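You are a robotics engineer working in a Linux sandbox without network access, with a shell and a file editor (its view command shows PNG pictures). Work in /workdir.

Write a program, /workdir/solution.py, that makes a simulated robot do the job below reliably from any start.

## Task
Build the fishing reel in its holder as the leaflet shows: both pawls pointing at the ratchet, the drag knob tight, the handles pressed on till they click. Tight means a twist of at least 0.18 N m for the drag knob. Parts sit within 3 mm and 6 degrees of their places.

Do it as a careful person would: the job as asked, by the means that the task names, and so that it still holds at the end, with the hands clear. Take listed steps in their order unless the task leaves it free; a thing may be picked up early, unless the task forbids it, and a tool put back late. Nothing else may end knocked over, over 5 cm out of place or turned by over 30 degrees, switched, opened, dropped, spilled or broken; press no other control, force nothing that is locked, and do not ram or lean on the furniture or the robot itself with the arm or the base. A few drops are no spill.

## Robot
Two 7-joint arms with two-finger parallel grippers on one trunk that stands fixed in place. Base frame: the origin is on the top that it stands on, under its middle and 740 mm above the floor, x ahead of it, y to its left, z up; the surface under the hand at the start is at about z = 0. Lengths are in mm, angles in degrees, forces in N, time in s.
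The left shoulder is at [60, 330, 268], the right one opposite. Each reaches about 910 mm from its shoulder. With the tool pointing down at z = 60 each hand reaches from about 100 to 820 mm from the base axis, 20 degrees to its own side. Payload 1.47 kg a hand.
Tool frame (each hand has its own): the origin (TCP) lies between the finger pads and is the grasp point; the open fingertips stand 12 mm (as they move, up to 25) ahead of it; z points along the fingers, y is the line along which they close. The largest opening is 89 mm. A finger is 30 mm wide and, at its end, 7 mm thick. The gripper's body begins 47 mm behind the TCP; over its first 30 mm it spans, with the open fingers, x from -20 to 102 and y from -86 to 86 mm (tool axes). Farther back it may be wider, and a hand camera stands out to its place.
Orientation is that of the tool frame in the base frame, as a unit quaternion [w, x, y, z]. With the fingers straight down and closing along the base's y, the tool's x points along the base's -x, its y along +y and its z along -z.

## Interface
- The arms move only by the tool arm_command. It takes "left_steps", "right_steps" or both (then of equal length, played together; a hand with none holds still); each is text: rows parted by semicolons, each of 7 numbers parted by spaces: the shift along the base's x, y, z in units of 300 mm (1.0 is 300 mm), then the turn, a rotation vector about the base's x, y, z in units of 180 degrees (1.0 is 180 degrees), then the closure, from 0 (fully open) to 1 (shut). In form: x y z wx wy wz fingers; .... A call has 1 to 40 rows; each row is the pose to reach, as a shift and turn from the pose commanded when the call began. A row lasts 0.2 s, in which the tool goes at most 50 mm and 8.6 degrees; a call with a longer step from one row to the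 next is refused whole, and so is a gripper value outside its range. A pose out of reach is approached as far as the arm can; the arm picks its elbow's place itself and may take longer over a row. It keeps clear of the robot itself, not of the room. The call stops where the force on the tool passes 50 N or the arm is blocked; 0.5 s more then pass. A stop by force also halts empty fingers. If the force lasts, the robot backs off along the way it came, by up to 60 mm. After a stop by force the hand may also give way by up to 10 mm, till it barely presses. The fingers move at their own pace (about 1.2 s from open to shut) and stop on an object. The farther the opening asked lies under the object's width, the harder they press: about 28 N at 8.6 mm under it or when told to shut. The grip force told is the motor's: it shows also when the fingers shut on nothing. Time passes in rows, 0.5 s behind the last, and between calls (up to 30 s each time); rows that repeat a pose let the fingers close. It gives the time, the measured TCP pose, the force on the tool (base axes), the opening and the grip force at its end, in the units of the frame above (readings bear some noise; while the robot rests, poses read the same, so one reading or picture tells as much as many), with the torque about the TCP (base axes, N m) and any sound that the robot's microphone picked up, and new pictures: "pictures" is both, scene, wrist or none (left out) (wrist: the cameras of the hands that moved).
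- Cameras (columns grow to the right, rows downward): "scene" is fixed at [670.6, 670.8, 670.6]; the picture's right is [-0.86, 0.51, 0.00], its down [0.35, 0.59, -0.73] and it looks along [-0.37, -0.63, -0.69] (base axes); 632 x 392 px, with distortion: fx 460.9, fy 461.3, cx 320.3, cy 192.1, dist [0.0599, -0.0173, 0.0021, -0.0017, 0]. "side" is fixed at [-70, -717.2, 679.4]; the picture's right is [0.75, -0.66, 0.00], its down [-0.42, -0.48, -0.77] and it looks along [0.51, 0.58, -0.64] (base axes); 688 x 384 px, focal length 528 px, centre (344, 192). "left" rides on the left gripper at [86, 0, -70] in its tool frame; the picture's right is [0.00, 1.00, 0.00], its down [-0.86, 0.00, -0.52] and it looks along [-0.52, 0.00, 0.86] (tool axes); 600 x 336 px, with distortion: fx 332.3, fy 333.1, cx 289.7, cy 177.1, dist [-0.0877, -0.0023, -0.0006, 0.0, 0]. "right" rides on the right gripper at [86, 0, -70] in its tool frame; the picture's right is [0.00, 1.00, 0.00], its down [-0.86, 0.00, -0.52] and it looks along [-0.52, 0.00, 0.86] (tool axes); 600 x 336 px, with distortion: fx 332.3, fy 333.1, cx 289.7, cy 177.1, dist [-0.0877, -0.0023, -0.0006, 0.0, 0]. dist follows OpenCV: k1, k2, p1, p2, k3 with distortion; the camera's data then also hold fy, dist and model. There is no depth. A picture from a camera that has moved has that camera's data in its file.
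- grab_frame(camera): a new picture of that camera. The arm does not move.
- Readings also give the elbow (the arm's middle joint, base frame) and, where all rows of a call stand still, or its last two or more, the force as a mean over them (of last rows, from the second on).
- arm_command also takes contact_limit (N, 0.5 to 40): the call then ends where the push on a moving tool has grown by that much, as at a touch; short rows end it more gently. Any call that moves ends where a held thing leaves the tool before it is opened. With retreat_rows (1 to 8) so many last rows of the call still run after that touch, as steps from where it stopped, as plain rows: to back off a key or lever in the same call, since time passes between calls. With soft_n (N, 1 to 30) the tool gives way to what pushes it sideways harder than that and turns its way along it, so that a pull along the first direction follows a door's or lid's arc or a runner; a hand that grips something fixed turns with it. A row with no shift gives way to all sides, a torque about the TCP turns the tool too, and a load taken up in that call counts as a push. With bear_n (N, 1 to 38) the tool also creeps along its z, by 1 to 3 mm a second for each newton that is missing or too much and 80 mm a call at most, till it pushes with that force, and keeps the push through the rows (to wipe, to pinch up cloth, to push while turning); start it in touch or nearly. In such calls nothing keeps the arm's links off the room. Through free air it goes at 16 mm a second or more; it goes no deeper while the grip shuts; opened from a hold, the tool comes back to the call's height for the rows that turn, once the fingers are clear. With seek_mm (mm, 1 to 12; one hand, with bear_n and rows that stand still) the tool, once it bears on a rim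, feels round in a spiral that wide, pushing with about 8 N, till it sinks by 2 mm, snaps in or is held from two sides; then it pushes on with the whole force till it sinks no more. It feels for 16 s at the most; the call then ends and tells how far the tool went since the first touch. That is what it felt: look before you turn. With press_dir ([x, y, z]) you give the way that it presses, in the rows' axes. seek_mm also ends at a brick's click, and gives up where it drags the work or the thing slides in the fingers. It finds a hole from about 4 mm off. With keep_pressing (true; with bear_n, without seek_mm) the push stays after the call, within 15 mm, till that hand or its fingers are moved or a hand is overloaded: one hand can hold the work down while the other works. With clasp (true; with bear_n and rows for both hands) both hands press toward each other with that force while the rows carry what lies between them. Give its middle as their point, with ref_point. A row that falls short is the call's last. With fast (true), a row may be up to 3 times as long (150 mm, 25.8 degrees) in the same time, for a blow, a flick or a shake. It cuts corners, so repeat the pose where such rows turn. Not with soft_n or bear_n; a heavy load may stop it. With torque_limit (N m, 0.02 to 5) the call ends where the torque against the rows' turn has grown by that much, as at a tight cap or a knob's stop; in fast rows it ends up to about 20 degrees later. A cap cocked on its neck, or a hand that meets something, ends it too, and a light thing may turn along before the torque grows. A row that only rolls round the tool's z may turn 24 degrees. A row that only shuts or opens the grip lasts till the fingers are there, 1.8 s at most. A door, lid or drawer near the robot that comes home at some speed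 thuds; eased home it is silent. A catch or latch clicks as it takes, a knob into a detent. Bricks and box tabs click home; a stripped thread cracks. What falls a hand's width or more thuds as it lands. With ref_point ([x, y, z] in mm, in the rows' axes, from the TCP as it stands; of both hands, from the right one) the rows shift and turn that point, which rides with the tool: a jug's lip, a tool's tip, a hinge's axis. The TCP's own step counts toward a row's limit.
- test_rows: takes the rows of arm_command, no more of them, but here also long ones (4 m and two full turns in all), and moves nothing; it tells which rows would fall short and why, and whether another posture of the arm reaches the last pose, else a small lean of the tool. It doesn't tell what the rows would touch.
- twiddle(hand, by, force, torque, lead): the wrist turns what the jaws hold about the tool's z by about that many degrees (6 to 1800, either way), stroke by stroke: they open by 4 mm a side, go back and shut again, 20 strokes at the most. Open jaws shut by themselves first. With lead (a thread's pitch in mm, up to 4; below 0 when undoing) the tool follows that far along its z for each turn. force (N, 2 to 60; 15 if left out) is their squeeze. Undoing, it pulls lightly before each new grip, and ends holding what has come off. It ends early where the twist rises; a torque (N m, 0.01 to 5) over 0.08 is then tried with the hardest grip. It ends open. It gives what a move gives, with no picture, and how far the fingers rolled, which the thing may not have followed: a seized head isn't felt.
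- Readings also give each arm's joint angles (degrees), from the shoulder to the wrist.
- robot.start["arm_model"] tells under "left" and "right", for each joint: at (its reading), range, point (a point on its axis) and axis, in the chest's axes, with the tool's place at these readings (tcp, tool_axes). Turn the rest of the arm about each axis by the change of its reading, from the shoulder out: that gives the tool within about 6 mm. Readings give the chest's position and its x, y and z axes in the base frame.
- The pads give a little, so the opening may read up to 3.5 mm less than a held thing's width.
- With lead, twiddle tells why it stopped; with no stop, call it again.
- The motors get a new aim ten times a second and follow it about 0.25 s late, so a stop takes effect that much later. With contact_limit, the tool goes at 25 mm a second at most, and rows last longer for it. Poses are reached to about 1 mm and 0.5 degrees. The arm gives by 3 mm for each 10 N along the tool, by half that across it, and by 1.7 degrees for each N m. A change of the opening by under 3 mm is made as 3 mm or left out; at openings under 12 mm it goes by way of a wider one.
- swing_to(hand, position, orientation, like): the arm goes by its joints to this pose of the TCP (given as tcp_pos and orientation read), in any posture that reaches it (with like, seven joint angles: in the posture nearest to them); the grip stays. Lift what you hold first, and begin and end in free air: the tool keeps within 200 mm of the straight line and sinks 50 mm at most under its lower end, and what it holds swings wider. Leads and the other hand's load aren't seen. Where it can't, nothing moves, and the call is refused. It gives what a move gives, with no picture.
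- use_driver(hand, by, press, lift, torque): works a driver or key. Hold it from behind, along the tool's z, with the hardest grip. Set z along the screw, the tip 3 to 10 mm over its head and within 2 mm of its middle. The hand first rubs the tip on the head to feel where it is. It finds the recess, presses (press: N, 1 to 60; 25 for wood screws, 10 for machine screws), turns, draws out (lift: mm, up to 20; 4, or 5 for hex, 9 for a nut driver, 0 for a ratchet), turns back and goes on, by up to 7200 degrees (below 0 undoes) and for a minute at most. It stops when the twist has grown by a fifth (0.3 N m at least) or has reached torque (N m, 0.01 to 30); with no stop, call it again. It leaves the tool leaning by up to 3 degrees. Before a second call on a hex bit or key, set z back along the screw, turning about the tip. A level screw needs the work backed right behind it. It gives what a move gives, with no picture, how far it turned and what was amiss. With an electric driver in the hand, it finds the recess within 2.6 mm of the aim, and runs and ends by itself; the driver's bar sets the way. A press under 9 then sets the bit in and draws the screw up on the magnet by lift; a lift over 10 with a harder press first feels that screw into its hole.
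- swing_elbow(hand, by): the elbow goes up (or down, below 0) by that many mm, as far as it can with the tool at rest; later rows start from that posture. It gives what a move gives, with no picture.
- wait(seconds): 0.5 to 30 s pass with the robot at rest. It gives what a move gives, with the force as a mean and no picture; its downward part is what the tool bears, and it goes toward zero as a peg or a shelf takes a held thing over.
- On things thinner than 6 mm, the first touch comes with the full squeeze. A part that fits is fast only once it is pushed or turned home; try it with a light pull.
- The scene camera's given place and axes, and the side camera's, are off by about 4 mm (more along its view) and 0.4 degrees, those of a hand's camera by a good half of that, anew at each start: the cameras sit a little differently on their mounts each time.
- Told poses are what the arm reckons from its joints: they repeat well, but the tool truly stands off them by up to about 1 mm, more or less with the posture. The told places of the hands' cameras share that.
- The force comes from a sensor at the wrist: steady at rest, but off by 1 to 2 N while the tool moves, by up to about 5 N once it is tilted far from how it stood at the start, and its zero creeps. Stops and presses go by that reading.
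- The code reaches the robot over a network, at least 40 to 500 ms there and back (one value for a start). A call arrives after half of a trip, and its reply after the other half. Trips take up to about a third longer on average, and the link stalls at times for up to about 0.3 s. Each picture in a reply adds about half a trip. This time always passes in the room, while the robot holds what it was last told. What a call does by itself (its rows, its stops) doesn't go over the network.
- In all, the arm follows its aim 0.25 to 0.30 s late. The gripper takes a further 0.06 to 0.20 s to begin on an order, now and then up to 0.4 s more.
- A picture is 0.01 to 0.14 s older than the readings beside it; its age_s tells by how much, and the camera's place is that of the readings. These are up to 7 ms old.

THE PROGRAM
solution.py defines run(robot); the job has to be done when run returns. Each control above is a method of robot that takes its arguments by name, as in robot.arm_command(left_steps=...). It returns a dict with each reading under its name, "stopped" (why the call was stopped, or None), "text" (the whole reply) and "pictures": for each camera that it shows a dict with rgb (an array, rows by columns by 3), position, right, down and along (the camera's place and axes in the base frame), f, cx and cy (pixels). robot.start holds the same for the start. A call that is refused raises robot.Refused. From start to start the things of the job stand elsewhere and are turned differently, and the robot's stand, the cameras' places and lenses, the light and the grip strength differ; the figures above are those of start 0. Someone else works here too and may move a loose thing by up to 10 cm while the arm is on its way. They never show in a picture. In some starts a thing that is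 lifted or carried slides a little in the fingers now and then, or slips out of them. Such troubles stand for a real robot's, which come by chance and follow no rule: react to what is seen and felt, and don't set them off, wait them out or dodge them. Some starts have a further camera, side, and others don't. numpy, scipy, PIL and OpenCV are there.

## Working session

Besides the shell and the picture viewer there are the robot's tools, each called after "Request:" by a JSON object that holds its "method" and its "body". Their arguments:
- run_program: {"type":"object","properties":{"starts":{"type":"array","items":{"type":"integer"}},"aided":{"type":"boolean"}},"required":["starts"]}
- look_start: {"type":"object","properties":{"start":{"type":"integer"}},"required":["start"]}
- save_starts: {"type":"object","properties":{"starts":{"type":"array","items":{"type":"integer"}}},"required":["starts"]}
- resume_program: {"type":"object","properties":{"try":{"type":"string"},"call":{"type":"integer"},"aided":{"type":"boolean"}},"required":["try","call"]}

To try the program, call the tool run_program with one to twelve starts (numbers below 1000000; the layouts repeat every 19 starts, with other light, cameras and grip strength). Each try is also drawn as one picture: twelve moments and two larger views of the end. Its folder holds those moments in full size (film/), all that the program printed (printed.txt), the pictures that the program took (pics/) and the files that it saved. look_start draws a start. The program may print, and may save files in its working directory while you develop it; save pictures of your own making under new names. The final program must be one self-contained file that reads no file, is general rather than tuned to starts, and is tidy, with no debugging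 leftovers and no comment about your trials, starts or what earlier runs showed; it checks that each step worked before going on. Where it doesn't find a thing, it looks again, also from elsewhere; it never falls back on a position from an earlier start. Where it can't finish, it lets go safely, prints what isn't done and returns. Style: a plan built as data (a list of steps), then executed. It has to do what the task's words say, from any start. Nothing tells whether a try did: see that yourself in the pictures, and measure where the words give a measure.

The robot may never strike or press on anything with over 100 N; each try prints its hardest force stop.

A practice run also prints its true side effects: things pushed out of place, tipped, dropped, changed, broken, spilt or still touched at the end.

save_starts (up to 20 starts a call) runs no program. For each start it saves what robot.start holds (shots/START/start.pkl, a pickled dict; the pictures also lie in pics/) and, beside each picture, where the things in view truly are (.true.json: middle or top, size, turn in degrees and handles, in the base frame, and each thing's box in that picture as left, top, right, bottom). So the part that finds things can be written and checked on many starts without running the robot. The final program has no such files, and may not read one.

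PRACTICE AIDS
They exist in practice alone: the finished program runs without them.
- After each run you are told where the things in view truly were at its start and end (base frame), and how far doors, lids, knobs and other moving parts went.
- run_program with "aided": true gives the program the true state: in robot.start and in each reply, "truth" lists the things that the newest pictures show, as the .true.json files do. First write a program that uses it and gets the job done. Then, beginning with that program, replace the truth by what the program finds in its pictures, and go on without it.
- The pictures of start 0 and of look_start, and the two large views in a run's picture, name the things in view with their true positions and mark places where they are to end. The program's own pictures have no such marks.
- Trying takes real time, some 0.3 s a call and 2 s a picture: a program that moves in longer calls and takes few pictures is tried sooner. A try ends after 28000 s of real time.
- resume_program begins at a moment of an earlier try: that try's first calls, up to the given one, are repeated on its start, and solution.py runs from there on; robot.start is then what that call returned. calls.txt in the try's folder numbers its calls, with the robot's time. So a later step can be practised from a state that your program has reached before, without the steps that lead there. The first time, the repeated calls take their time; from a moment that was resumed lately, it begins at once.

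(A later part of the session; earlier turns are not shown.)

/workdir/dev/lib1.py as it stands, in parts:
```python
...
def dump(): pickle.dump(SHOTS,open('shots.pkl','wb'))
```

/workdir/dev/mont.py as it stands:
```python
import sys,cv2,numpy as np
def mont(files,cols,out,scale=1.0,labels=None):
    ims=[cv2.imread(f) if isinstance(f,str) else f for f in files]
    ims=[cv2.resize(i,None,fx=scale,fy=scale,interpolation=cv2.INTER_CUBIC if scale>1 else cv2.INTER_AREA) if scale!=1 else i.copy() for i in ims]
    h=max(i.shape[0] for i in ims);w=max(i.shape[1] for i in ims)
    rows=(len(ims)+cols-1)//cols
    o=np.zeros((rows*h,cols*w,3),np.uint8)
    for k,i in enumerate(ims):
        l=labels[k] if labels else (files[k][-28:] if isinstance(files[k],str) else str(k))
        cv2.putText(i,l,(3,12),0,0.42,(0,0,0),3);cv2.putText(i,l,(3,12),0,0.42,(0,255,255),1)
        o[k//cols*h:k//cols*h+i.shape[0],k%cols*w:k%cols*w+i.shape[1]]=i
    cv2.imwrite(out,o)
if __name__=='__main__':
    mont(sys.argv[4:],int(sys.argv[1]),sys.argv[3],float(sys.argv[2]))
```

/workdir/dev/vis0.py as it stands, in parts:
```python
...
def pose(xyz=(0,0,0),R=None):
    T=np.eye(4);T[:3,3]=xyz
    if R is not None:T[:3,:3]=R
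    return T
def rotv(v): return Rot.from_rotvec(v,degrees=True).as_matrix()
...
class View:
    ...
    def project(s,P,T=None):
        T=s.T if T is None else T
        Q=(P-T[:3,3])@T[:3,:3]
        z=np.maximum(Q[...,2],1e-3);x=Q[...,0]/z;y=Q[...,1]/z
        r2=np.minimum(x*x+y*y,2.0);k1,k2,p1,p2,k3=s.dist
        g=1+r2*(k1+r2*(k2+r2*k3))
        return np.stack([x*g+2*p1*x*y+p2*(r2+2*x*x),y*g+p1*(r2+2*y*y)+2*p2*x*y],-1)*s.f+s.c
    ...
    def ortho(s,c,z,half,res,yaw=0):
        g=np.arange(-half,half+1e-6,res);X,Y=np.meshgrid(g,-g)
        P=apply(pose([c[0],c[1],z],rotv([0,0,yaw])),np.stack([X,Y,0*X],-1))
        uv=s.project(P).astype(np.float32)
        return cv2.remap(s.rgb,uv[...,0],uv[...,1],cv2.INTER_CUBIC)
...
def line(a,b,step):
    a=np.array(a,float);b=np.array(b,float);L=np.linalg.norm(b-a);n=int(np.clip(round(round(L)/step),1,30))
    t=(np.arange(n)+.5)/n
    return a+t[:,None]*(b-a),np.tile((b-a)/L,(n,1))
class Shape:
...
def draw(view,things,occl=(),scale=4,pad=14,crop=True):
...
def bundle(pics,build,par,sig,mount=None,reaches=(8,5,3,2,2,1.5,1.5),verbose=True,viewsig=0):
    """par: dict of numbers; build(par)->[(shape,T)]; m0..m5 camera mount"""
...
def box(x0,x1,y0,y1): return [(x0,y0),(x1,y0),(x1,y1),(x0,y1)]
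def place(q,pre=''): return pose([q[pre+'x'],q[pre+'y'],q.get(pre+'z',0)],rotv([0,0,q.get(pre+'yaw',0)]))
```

View /workdir/dev/a.png

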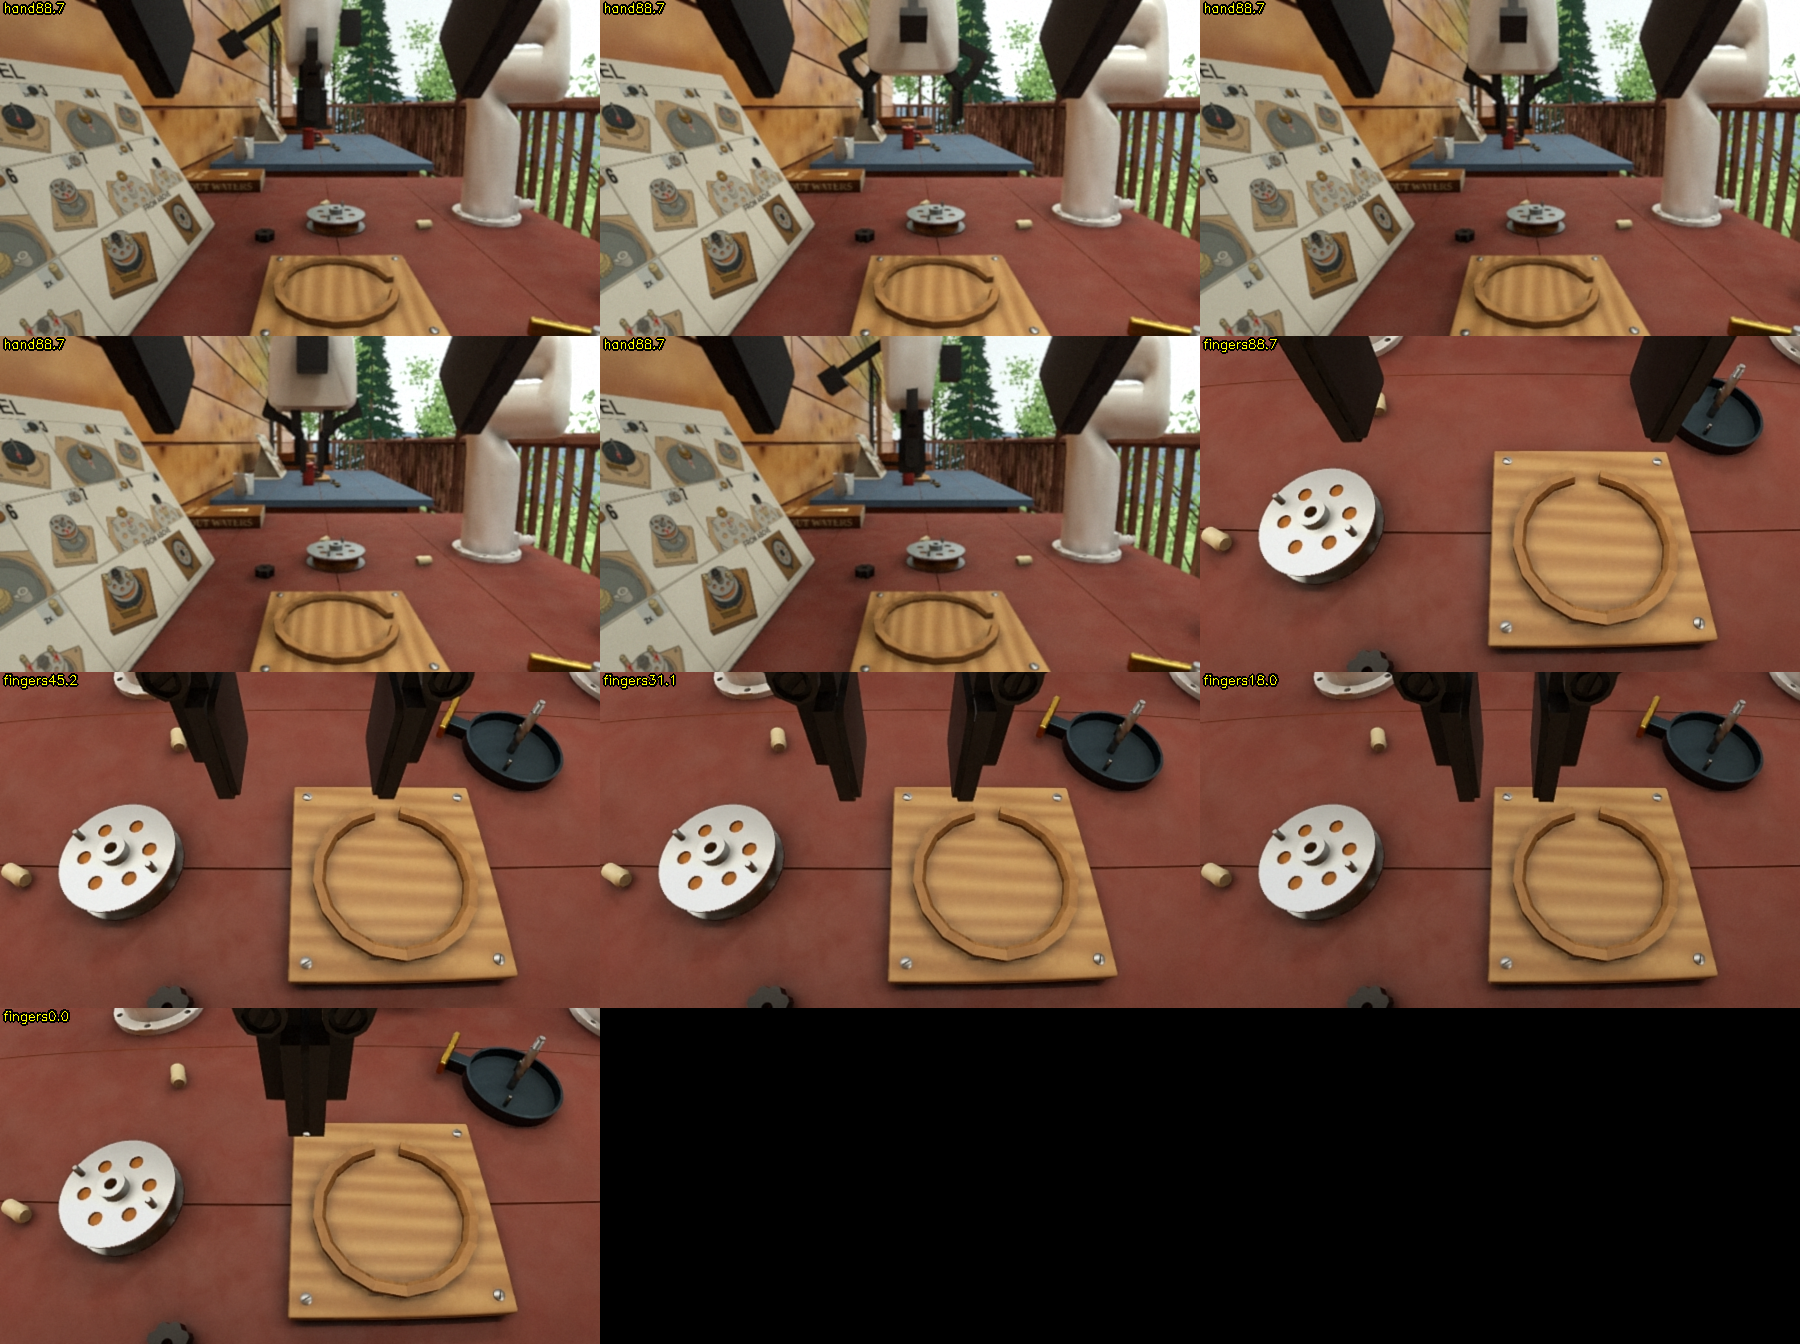

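```bash
cd /workdir; cat > dev/geo2.py <<'E'
import sys,pickle;sys.path.insert(0,'dev')
from vis0 import *
from mont import mont
S=pickle.load(open('runs/007_start3/shots.pkl','rb'))
H=[s for s in S if s['tag']=='hand']
ims=[]
for s in (H[0],H[1],H[2]):
    v=View(s['pic']);res=0.4
    X,Z=np.meshgrid(np.arange(-125,125,res),np.arange(150,-40,-res))
    uv=v.project(np.stack([400+X,-120+0*X,200+Z],-1)).astype(np.float32)
    im=cv2.remap(v.rgb,uv[...,0],uv[...,1],cv2.INTER_CUBIC)[...,::-1].copy()
    im=(255*(im/255.)**0.6).astype(np.uint8)
    for t in range(-120,121,20):
        k=int((t+125)/res);cv2.line(im,(k,0),(k,999),(0,255,0),1);cv2.putText(im,str(t),(k+2,470),0,.35,(0,0,255))
    for t in range(-20,141,20):
        k=int((150-t)/res);cv2.line(im,(0,k),(999,k),(0,255,0),1);cv2.putText(im,str(t),(2,k-2),0,.35,(0,0,255))
    ims.append(im)
mont(ims,3,'dev/a.png')
E
python3 dev/geo2.py
cat > dev/geo3.py <<'E'
import sys,pickle;sys.path.insert(0,'dev')
from vis0 import *
from mont import mont
S4=pickle.load(open('runs/006_start4/shots.pkl','rb'));S3=pickle.load(open('runs/007_start3/shots.pkl','rb'))
def P(S,t): return [s['pic'] for s in S if s['tag']==t]
def holder(q):
    A=np.radians(np.linspace(-q['g'],q['g'],17))
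    poly=[(q['ro']*np.cos(a),q['ro']*np.sin(a)) for a in A]+[(q['ri']*np.cos(a),q['ri']*np.sin(a)) for a in A[::-1]]
    sh=Shape(prisms=[(box(q['x0'],q['x1'],-q['w'],q['w']),q['z0'],q['h']),(poly,q['h'],q['zr'])],rings=[(x,y,q['sr'],q['sz']) for x in (q['x0']+q['si'],q['x1']-q['si']) for y in (q['w']-q['si'],q['si']-q['w'])],step=3)
    return [(sh,place(q))]
par=dict(x=374.5,y=-49.6,yaw=0.4,x0=-94.2,x1=79.3,w=84.3,h=14,z0=0,sr=4.3,sz=16,si=12.5,ri=59.6,ro=66.8,zr=23,g=169)
M={}
for nm,pics,xy in (('4R',P(S4,'holder'),(374.5,-49.6)),('3R',P(S3,'holder'),(392,-5)),('3L',P(S3,'holderL'),(392,-5))):
    best=None
    if nm=='3R':
        v=View(pics[0]);im=v.ortho((380,0),14,150,1);cv2.imwrite('dev/c.png',im[...,::-1])
        m=(im[...,1].astype(int)>im[...,0]*0.62)&(im[...,2]<im[...,1]*0.8);n,l,st,ce=cv2.connectedComponentsWithStats(m.astype(np.uint8));k=1+st[1:,4].argmax()
        X0=(380+st[k,0]+st[k,2]/2-150+7.4,150-st[k,1]-st[k,3]/2);print(X0)
    if nm[0]=='3': xy=X0
    q,V,th=bundle(pics,holder,dict(par,x=xy[0],y=xy[1]),dict(x=9,y=9,yaw=3),reaches=(10,8,6,4,3,2,2,1.5,1.5))
    M[nm]=[q['m%d'%i] for i in range(6)]
M['4L']=[0.55,0.75,-1.5,0.03,0.05,0.17]
pickle.dump(M,open('dev/M.pkl','wb'))
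E
python3 dev/geo3.py
```

```text
n 4983 inl 0.78 med 0.211
  x 374.44(0.03), y -49.60(0.02), yaw 0.40(0.13), m0 1.18(0.26), m1 0.22(0.15), m2 1.01(0.05), m3 -0.16(0.04), m4 0.17(0.06), m5 0.02(0.12)
(np.float64(377.4), np.float64(-56.0))
n 2672 inl 0.73 med 0.253
  x 375.05(0.17), y -49.50(0.04), yaw -0.16(0.24), m0 -1.01(0.51), m1 1.55(0.19), m2 5.06(0.07), m3 -0.05(0.05), m4 0.02(0.13), m5 0.03(0.21)
n 2683 inl 0.75 med 0.223
  x 375.51(0.17), y -49.68(0.04), yaw -0.05(0.24), m0 2.41(0.52), m1 -0.35(0.19), m2 3.62(0.07), m3 0.10(0.05), m4 0.21(0.13), m5 0.02(0.21)
```

View /workdir/dev/a.png

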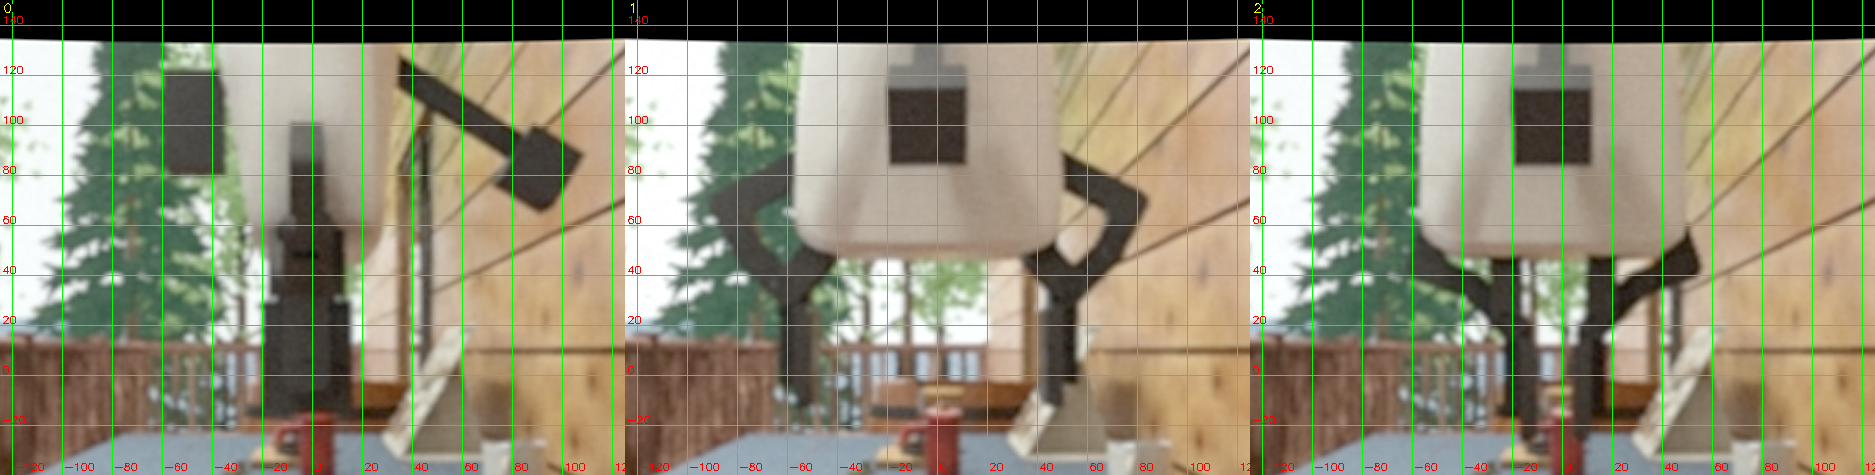

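```bash
cd /workdir; cat > dev/geo4.py <<'E'
exec(open('dev/geo3.py').read().split('M={}')[0])
M=pickle.load(open('dev/M.pkl','rb'))
for nm,pics in (('3R',P(S3,'holder')),('3L',P(S3,'holderL'))):
    p=dict(par,x=375.2,y=-49.6);p.update({'m%d'%i:M[nm][i] for i in range(6)})
    sig={k:3 for k in par};sig['z0']=.01
    q,V,th=bundle(pics,holder,p,sig,reaches=(3,2,2,1.5,1.5))
def knob(q):
    A=np.linspace(0,2*np.pi,32,endpoint=False)
    r=np.tile([q['r0'],q['r1'],q['r2'],q['r1']],8)
    return [(Shape(prisms=[(np.c_[r*np.cos(A),r*np.sin(A)],q['z0'],q['h'])],rings=[(0,0,q['hr'],q['h'])],step=1),place(q))]
def spool(q):
    return [(Shape(lathes=[(0,0,[(q['R'],q['z0']),(q['R'],q['z1'])]),(0,0,[(q['R'],q['f0']),(q['R'],q['f1'])]),(0,0,[(q['hub'],q['f1']),(q['hub'],q['h'])])]+[(s*q['px'],0,[(q['pr'],q['f1']),(q['pr'],q['pz']),(q['per'],q['ph'])]) for s in (1,-1)],
      rings=[(0,0,q['hr'],q['h'])]+[(q['oR']*np.cos(a),q['oR']*np.sin(a),q['or'],q['f1']) for a in np.radians(np.arange(30,390,60))],step=1.5),place(q))]
def ratchet(q):
    A=np.linspace(0,2*np.pi,40,endpoint=False);r=np.tile([q['r0'],q['r1']],20)
    return [(Shape(lathes=[(0,0,[(q['hub'],q['gz']),(q['hub'],q['h'])])],prisms=[(np.c_[r*np.cos(A),r*np.sin(A)],q['z0'],q['gz'])],rings=[(0,0,q['hr'],q['h'])],step=1),place(q))]
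def handle(q):
    T=pose([q['x'],q['y'],q['z']],rotv([0,0,q['yaw']])@rotv([0,q['tilt'],0]))@pose([0,0,-13])
    return [(Shape(lathes=[(0,0,[(q['r0'],0),(q['r1'],q['z1']),(q['r2'],q['z2']),(q['r3'],q['h'])])],rings=[(0,0,q['hr'],0)],step=1),T)]
def pawl(q):
    return [(Shape(lathes=[(0,0,[(q['r'],q['z0']),(q['r'],q['h'])])],prisms=[([(5,-q['w0']),(q['L'],-q['w1']),(q['L'],q['w1']),(5,q['w0'])],q['z0'],q['nh'])],rings=[(0,0,q['hr'],q['h'])],step=.8),place(q))]
def board(q):
    return [(Shape(prisms=[(box(-q['a'],q['a'],-q['b'],q['b']),0,q['h'])],rings=[(s*q['px'],0,q['pr'],q['ph']) for s in (1,-1)],step=2),place(q)),
      (Shape(lathes=[(0,0,[(q['cr'],q['c0']),(q['cr'],q['c1'])])],rings=[(0,0,q['ch'],q['c1'])],step=1),place(q)@pose([-q['px'],0,0])),
      (Shape(lathes=[(0,0,[(q['br'],q['b0']),(q['br'],q['b1'])])],rings=[(0,0,q['bh'],q['b1'])],step=1),place(q)@pose([q['px'],0,0]))]
ims=[]
def go(pics,b,par,m,n=3,sc=5,**fix):
    print(b.__name__);sig={k:1.5 for k in par};sig.update(x=3,y=3,yaw=10);sig.update(fix)
    q,V,th=bundle(pics,b,par,sig,mount=m,reaches=(5,4,3,2,2))
    q,V,th=bundle(pics,b,q,sig,mount=m,reaches=(2,2,1.5,1.5),viewsig=.2,verbose=1)
    ims.extend(draw(v,th,scale=sc) for v in V[:n])
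go(P(S3,'drag knob'),knob,dict(x=475,y=-219,yaw=-41,r0=16,r1=15,r2=13.5,z0=0,h=16,hr=4),M['3R'],4)
go(P(S3,'brass ratchet'),ratchet,dict(x=372,y=184,yaw=-113,r0=16,r1=13.5,z0=0,h=13,hr=5.5,hub=11,gz=6),M['3L'],4)
go(P(S4,'pawl'),pawl,dict(x=386.2,y=227.2,yaw=45,r=7,z0=0,h=12,hr=2.8,L=15,w0=4,w1=1,nh=6),M['4L'],4,6)
go(P(S4,'handle'),handle,dict(x=462,y=-407,z=8,yaw=100,tilt=88,r0=7.5,r1=7.5,z1=12,r2=8.5,z2=22,r3=6,h=26,hr=3),M['4R'],4,h=.1)
mont(ims,4,'dev/a.png');ims=[]
go(P(S3,'reel spool'),spool,dict(x=358,y=-285,yaw=-112,R=51,z0=0,z1=3,f0=22,f1=25,hub=12,h=37,hr=5.5,px=41,pr=2.5,pz=35,per=2,ph=37,oR=29,**{'or':6}),M['3R'],4,3)
go(P(S4,'board'),board,dict(x=474,y=161,yaw=-116,a=65,b=28,h=10,px=35,pr=3.5,ph=24,cr=18,c0=20,c1=25,ch=5.5,br=13,b0=20,b1=24,bh=5.3),M['4L'],2,2.5)
mont(ims,3,'dev/b.png')
E
python3 dev/geo4.py
```

```text
n 2668 inl 0.74 med 0.242
  x 375.07(0.18), y -49.72(0.35), yaw -0.16(0.24), x0 -94.77(0.82), x1 79.74(0.69), w 84.65(0.73), h 14.80(0.61), z0 -0.00(0.01), sr 4.27(0.09), sz 16.89(0.62), si 12.62(0.16), ri 59.97(0.52), ro 67.16(0.58), zr 23.58(0.60), g 168.98(0.15), m0 -1.08(0.51), m1 1.70(0.36), m2 3.32(2.01), m3 -0.10(0.05), m4 0.03(0.13), m5 0.03(0.21)
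n 2683 inl 0.76 med 0.195
  x 375.53(0.18), y -49.52(0.35), yaw -0.03(0.24), x0 -93.84(0.81), x1 78.85(0.69), w 83.93(0.72), h 14.64(0.66), z0 -0.00(0.01), sr 4.26(0.09), sz 16.67(0.66), si 12.63(0.15), ri 59.40(0.51), ro 66.53(0.57), zr 23.17(0.65), g 168.96(0.15), m0 2.29(0.52), m1 -0.35(0.38), m2 4.16(1.98), m3 0.05(0.05), m4 0.24(0.13), m5 0.00(0.21)
knob
n 935 inl 0.73 med 0.35
  x 474.67(0.03), y -219.02(0.03), yaw -41.57(0.20), r0 13.35(0.07), r1 15.27(0.05), r2 16.10(0.07), z0 2.94(0.15), h 14.81(0.05), hr 4.19(0.04)
n 934 inl 0.87 med 0.205
  x 474.62(0.09), y -218.92(0.09), yaw -41.53(0.20), r0 13.37(0.06), r1 15.27(0.06), r2 16.06(0.07), z0 2.99(0.23), h 14.82(0.17), hr 4.19(0.04)
ratchet
n 1386 inl 0.51 med 0.401
  x 371.99(0.03), y 184.55(0.03), yaw -113.00(0.36), r0 13.63(0.11), r1 12.62(0.15), z0 -1.28(0.21), h 12.28(0.05), hr 5.15(0.04), hub 10.90(0.03), gz 5.49(0.14)
n 1393 inl 0.6 med 0.173
  x 372.01(0.09), y 184.60(0.09), yaw -113.01(0.43), r0 13.61(0.11), r1 12.64(0.18), z0 -1.40(0.29), h 12.24(0.17), hr 5.17(0.03), hub 10.90(0.03), gz 5.50(0.22)
pawl
n 1012 inl 0.82 med 0.201
  x 385.28(0.03), y 227.29(0.03), yaw 44.24(0.28), r 7.10(0.02), z0 -0.87(0.14), h 11.01(0.06), hr 2.73(0.04), L 15.07(0.14), w0 4.81(0.09), w1 0.93(0.09), nh 4.92(0.12)
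n 1016 inl 0.91 med 0.081
  x 385.22(0.09), y 227.27(0.09), yaw 44.48(0.26), r 7.11(0.02), z0 -0.81(0.23), h 10.99(0.18), hr 2.74(0.04), L 15.12(0.13), w0 4.84(0.09), w1 0.90(0.09), nh 4.93(0.21)
handle
n 1105 inl 0.53 med 0.431
  x 462.17(0.03), y -406.45(0.05), z 6.96(0.06), yaw 101.37(0.19), tilt 92.08(0.34), r0 6.00(0.08), r1 7.70(0.06), z1 11.09(0.16), r2 7.49(0.06), z2 22.04(0.17), r3 7.35(0.07), h 26.02(0.06), hr 5.91(0.09)
n 1108 inl 0.65 med 0.184
  x 462.07(0.09), y -406.46(0.10), z 6.95(0.18), yaw 101.43(0.18), tilt 92.37(0.33), r0 5.97(0.08), r1 7.71(0.06), z1 10.71(0.15), r2 7.48(0.06), z2 22.16(0.18), r3 7.38(0.07), h 25.97(0.06), hr 5.95(0.09)
spool
n 4405 inl 0.64 med 0.275
  x 358.02(0.02), y -284.21(0.02), yaw -111.71(0.05), R 50.61(0.02), z0 2.38(0.20), z1 2.50(0.20), f0 24.18(0.07), f1 24.12(0.04), hub 11.88(0.04), h 34.00(0.09), hr 5.35(0.06), px 39.72(0.05), pr 2.84(0.04), pz 35.81(0.26), per 1.96(0.07), ph 35.99(0.16), oR 28.78(0.03), or 6.27(0.02)
n 4389 inl 0.75 med 0.096
  x 357.91(0.08), y -284.16(0.08), yaw -111.71(0.04), R 50.62(0.05), z0 2.64(0.28), z1 2.64(0.28), f0 24.21(0.17), f1 24.15(0.17), hub 11.90(0.04), h 34.00(0.18), hr 5.34(0.05), px 39.72(0.06), pr 2.93(0.03), pz 34.92(0.27), per 1.85(0.06), ph 35.76(0.23), oR 28.80(0.04), or 6.27(0.02)
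board
n 3314 inl 0.9 med 0.185
  x 473.02(0.02), y 160.48(0.02), yaw -115.98(0.02), a 64.81(0.04), b 27.78(0.03), h 8.48(0.07), px 35.01(0.02), pr 3.52(0.05), ph 23.27(0.12), cr 18.01(0.02), c0 24.14(0.07), c1 24.12(0.06), ch 5.37(0.04), br 12.99(0.02), b0 19.17(0.14), b1 23.12(0.06), bh 5.37(0.04)
n 3314 inl 0.91 med 0.117
  x 473.02(0.08), y 160.48(0.08), yaw -115.97(0.02), a 64.82(0.08), b 27.78(0.04), h 8.44(0.18), px 35.01(0.04), pr 3.52(0.04), ph 23.25(0.19), cr 18.00(0.03), c0 24.13(0.17), c1 24.10(0.16), ch 5.37(0.04), br 13.00(0.03), b0 19.16(0.21), b1 23.10(0.16), bh 5.36(0.04)
```

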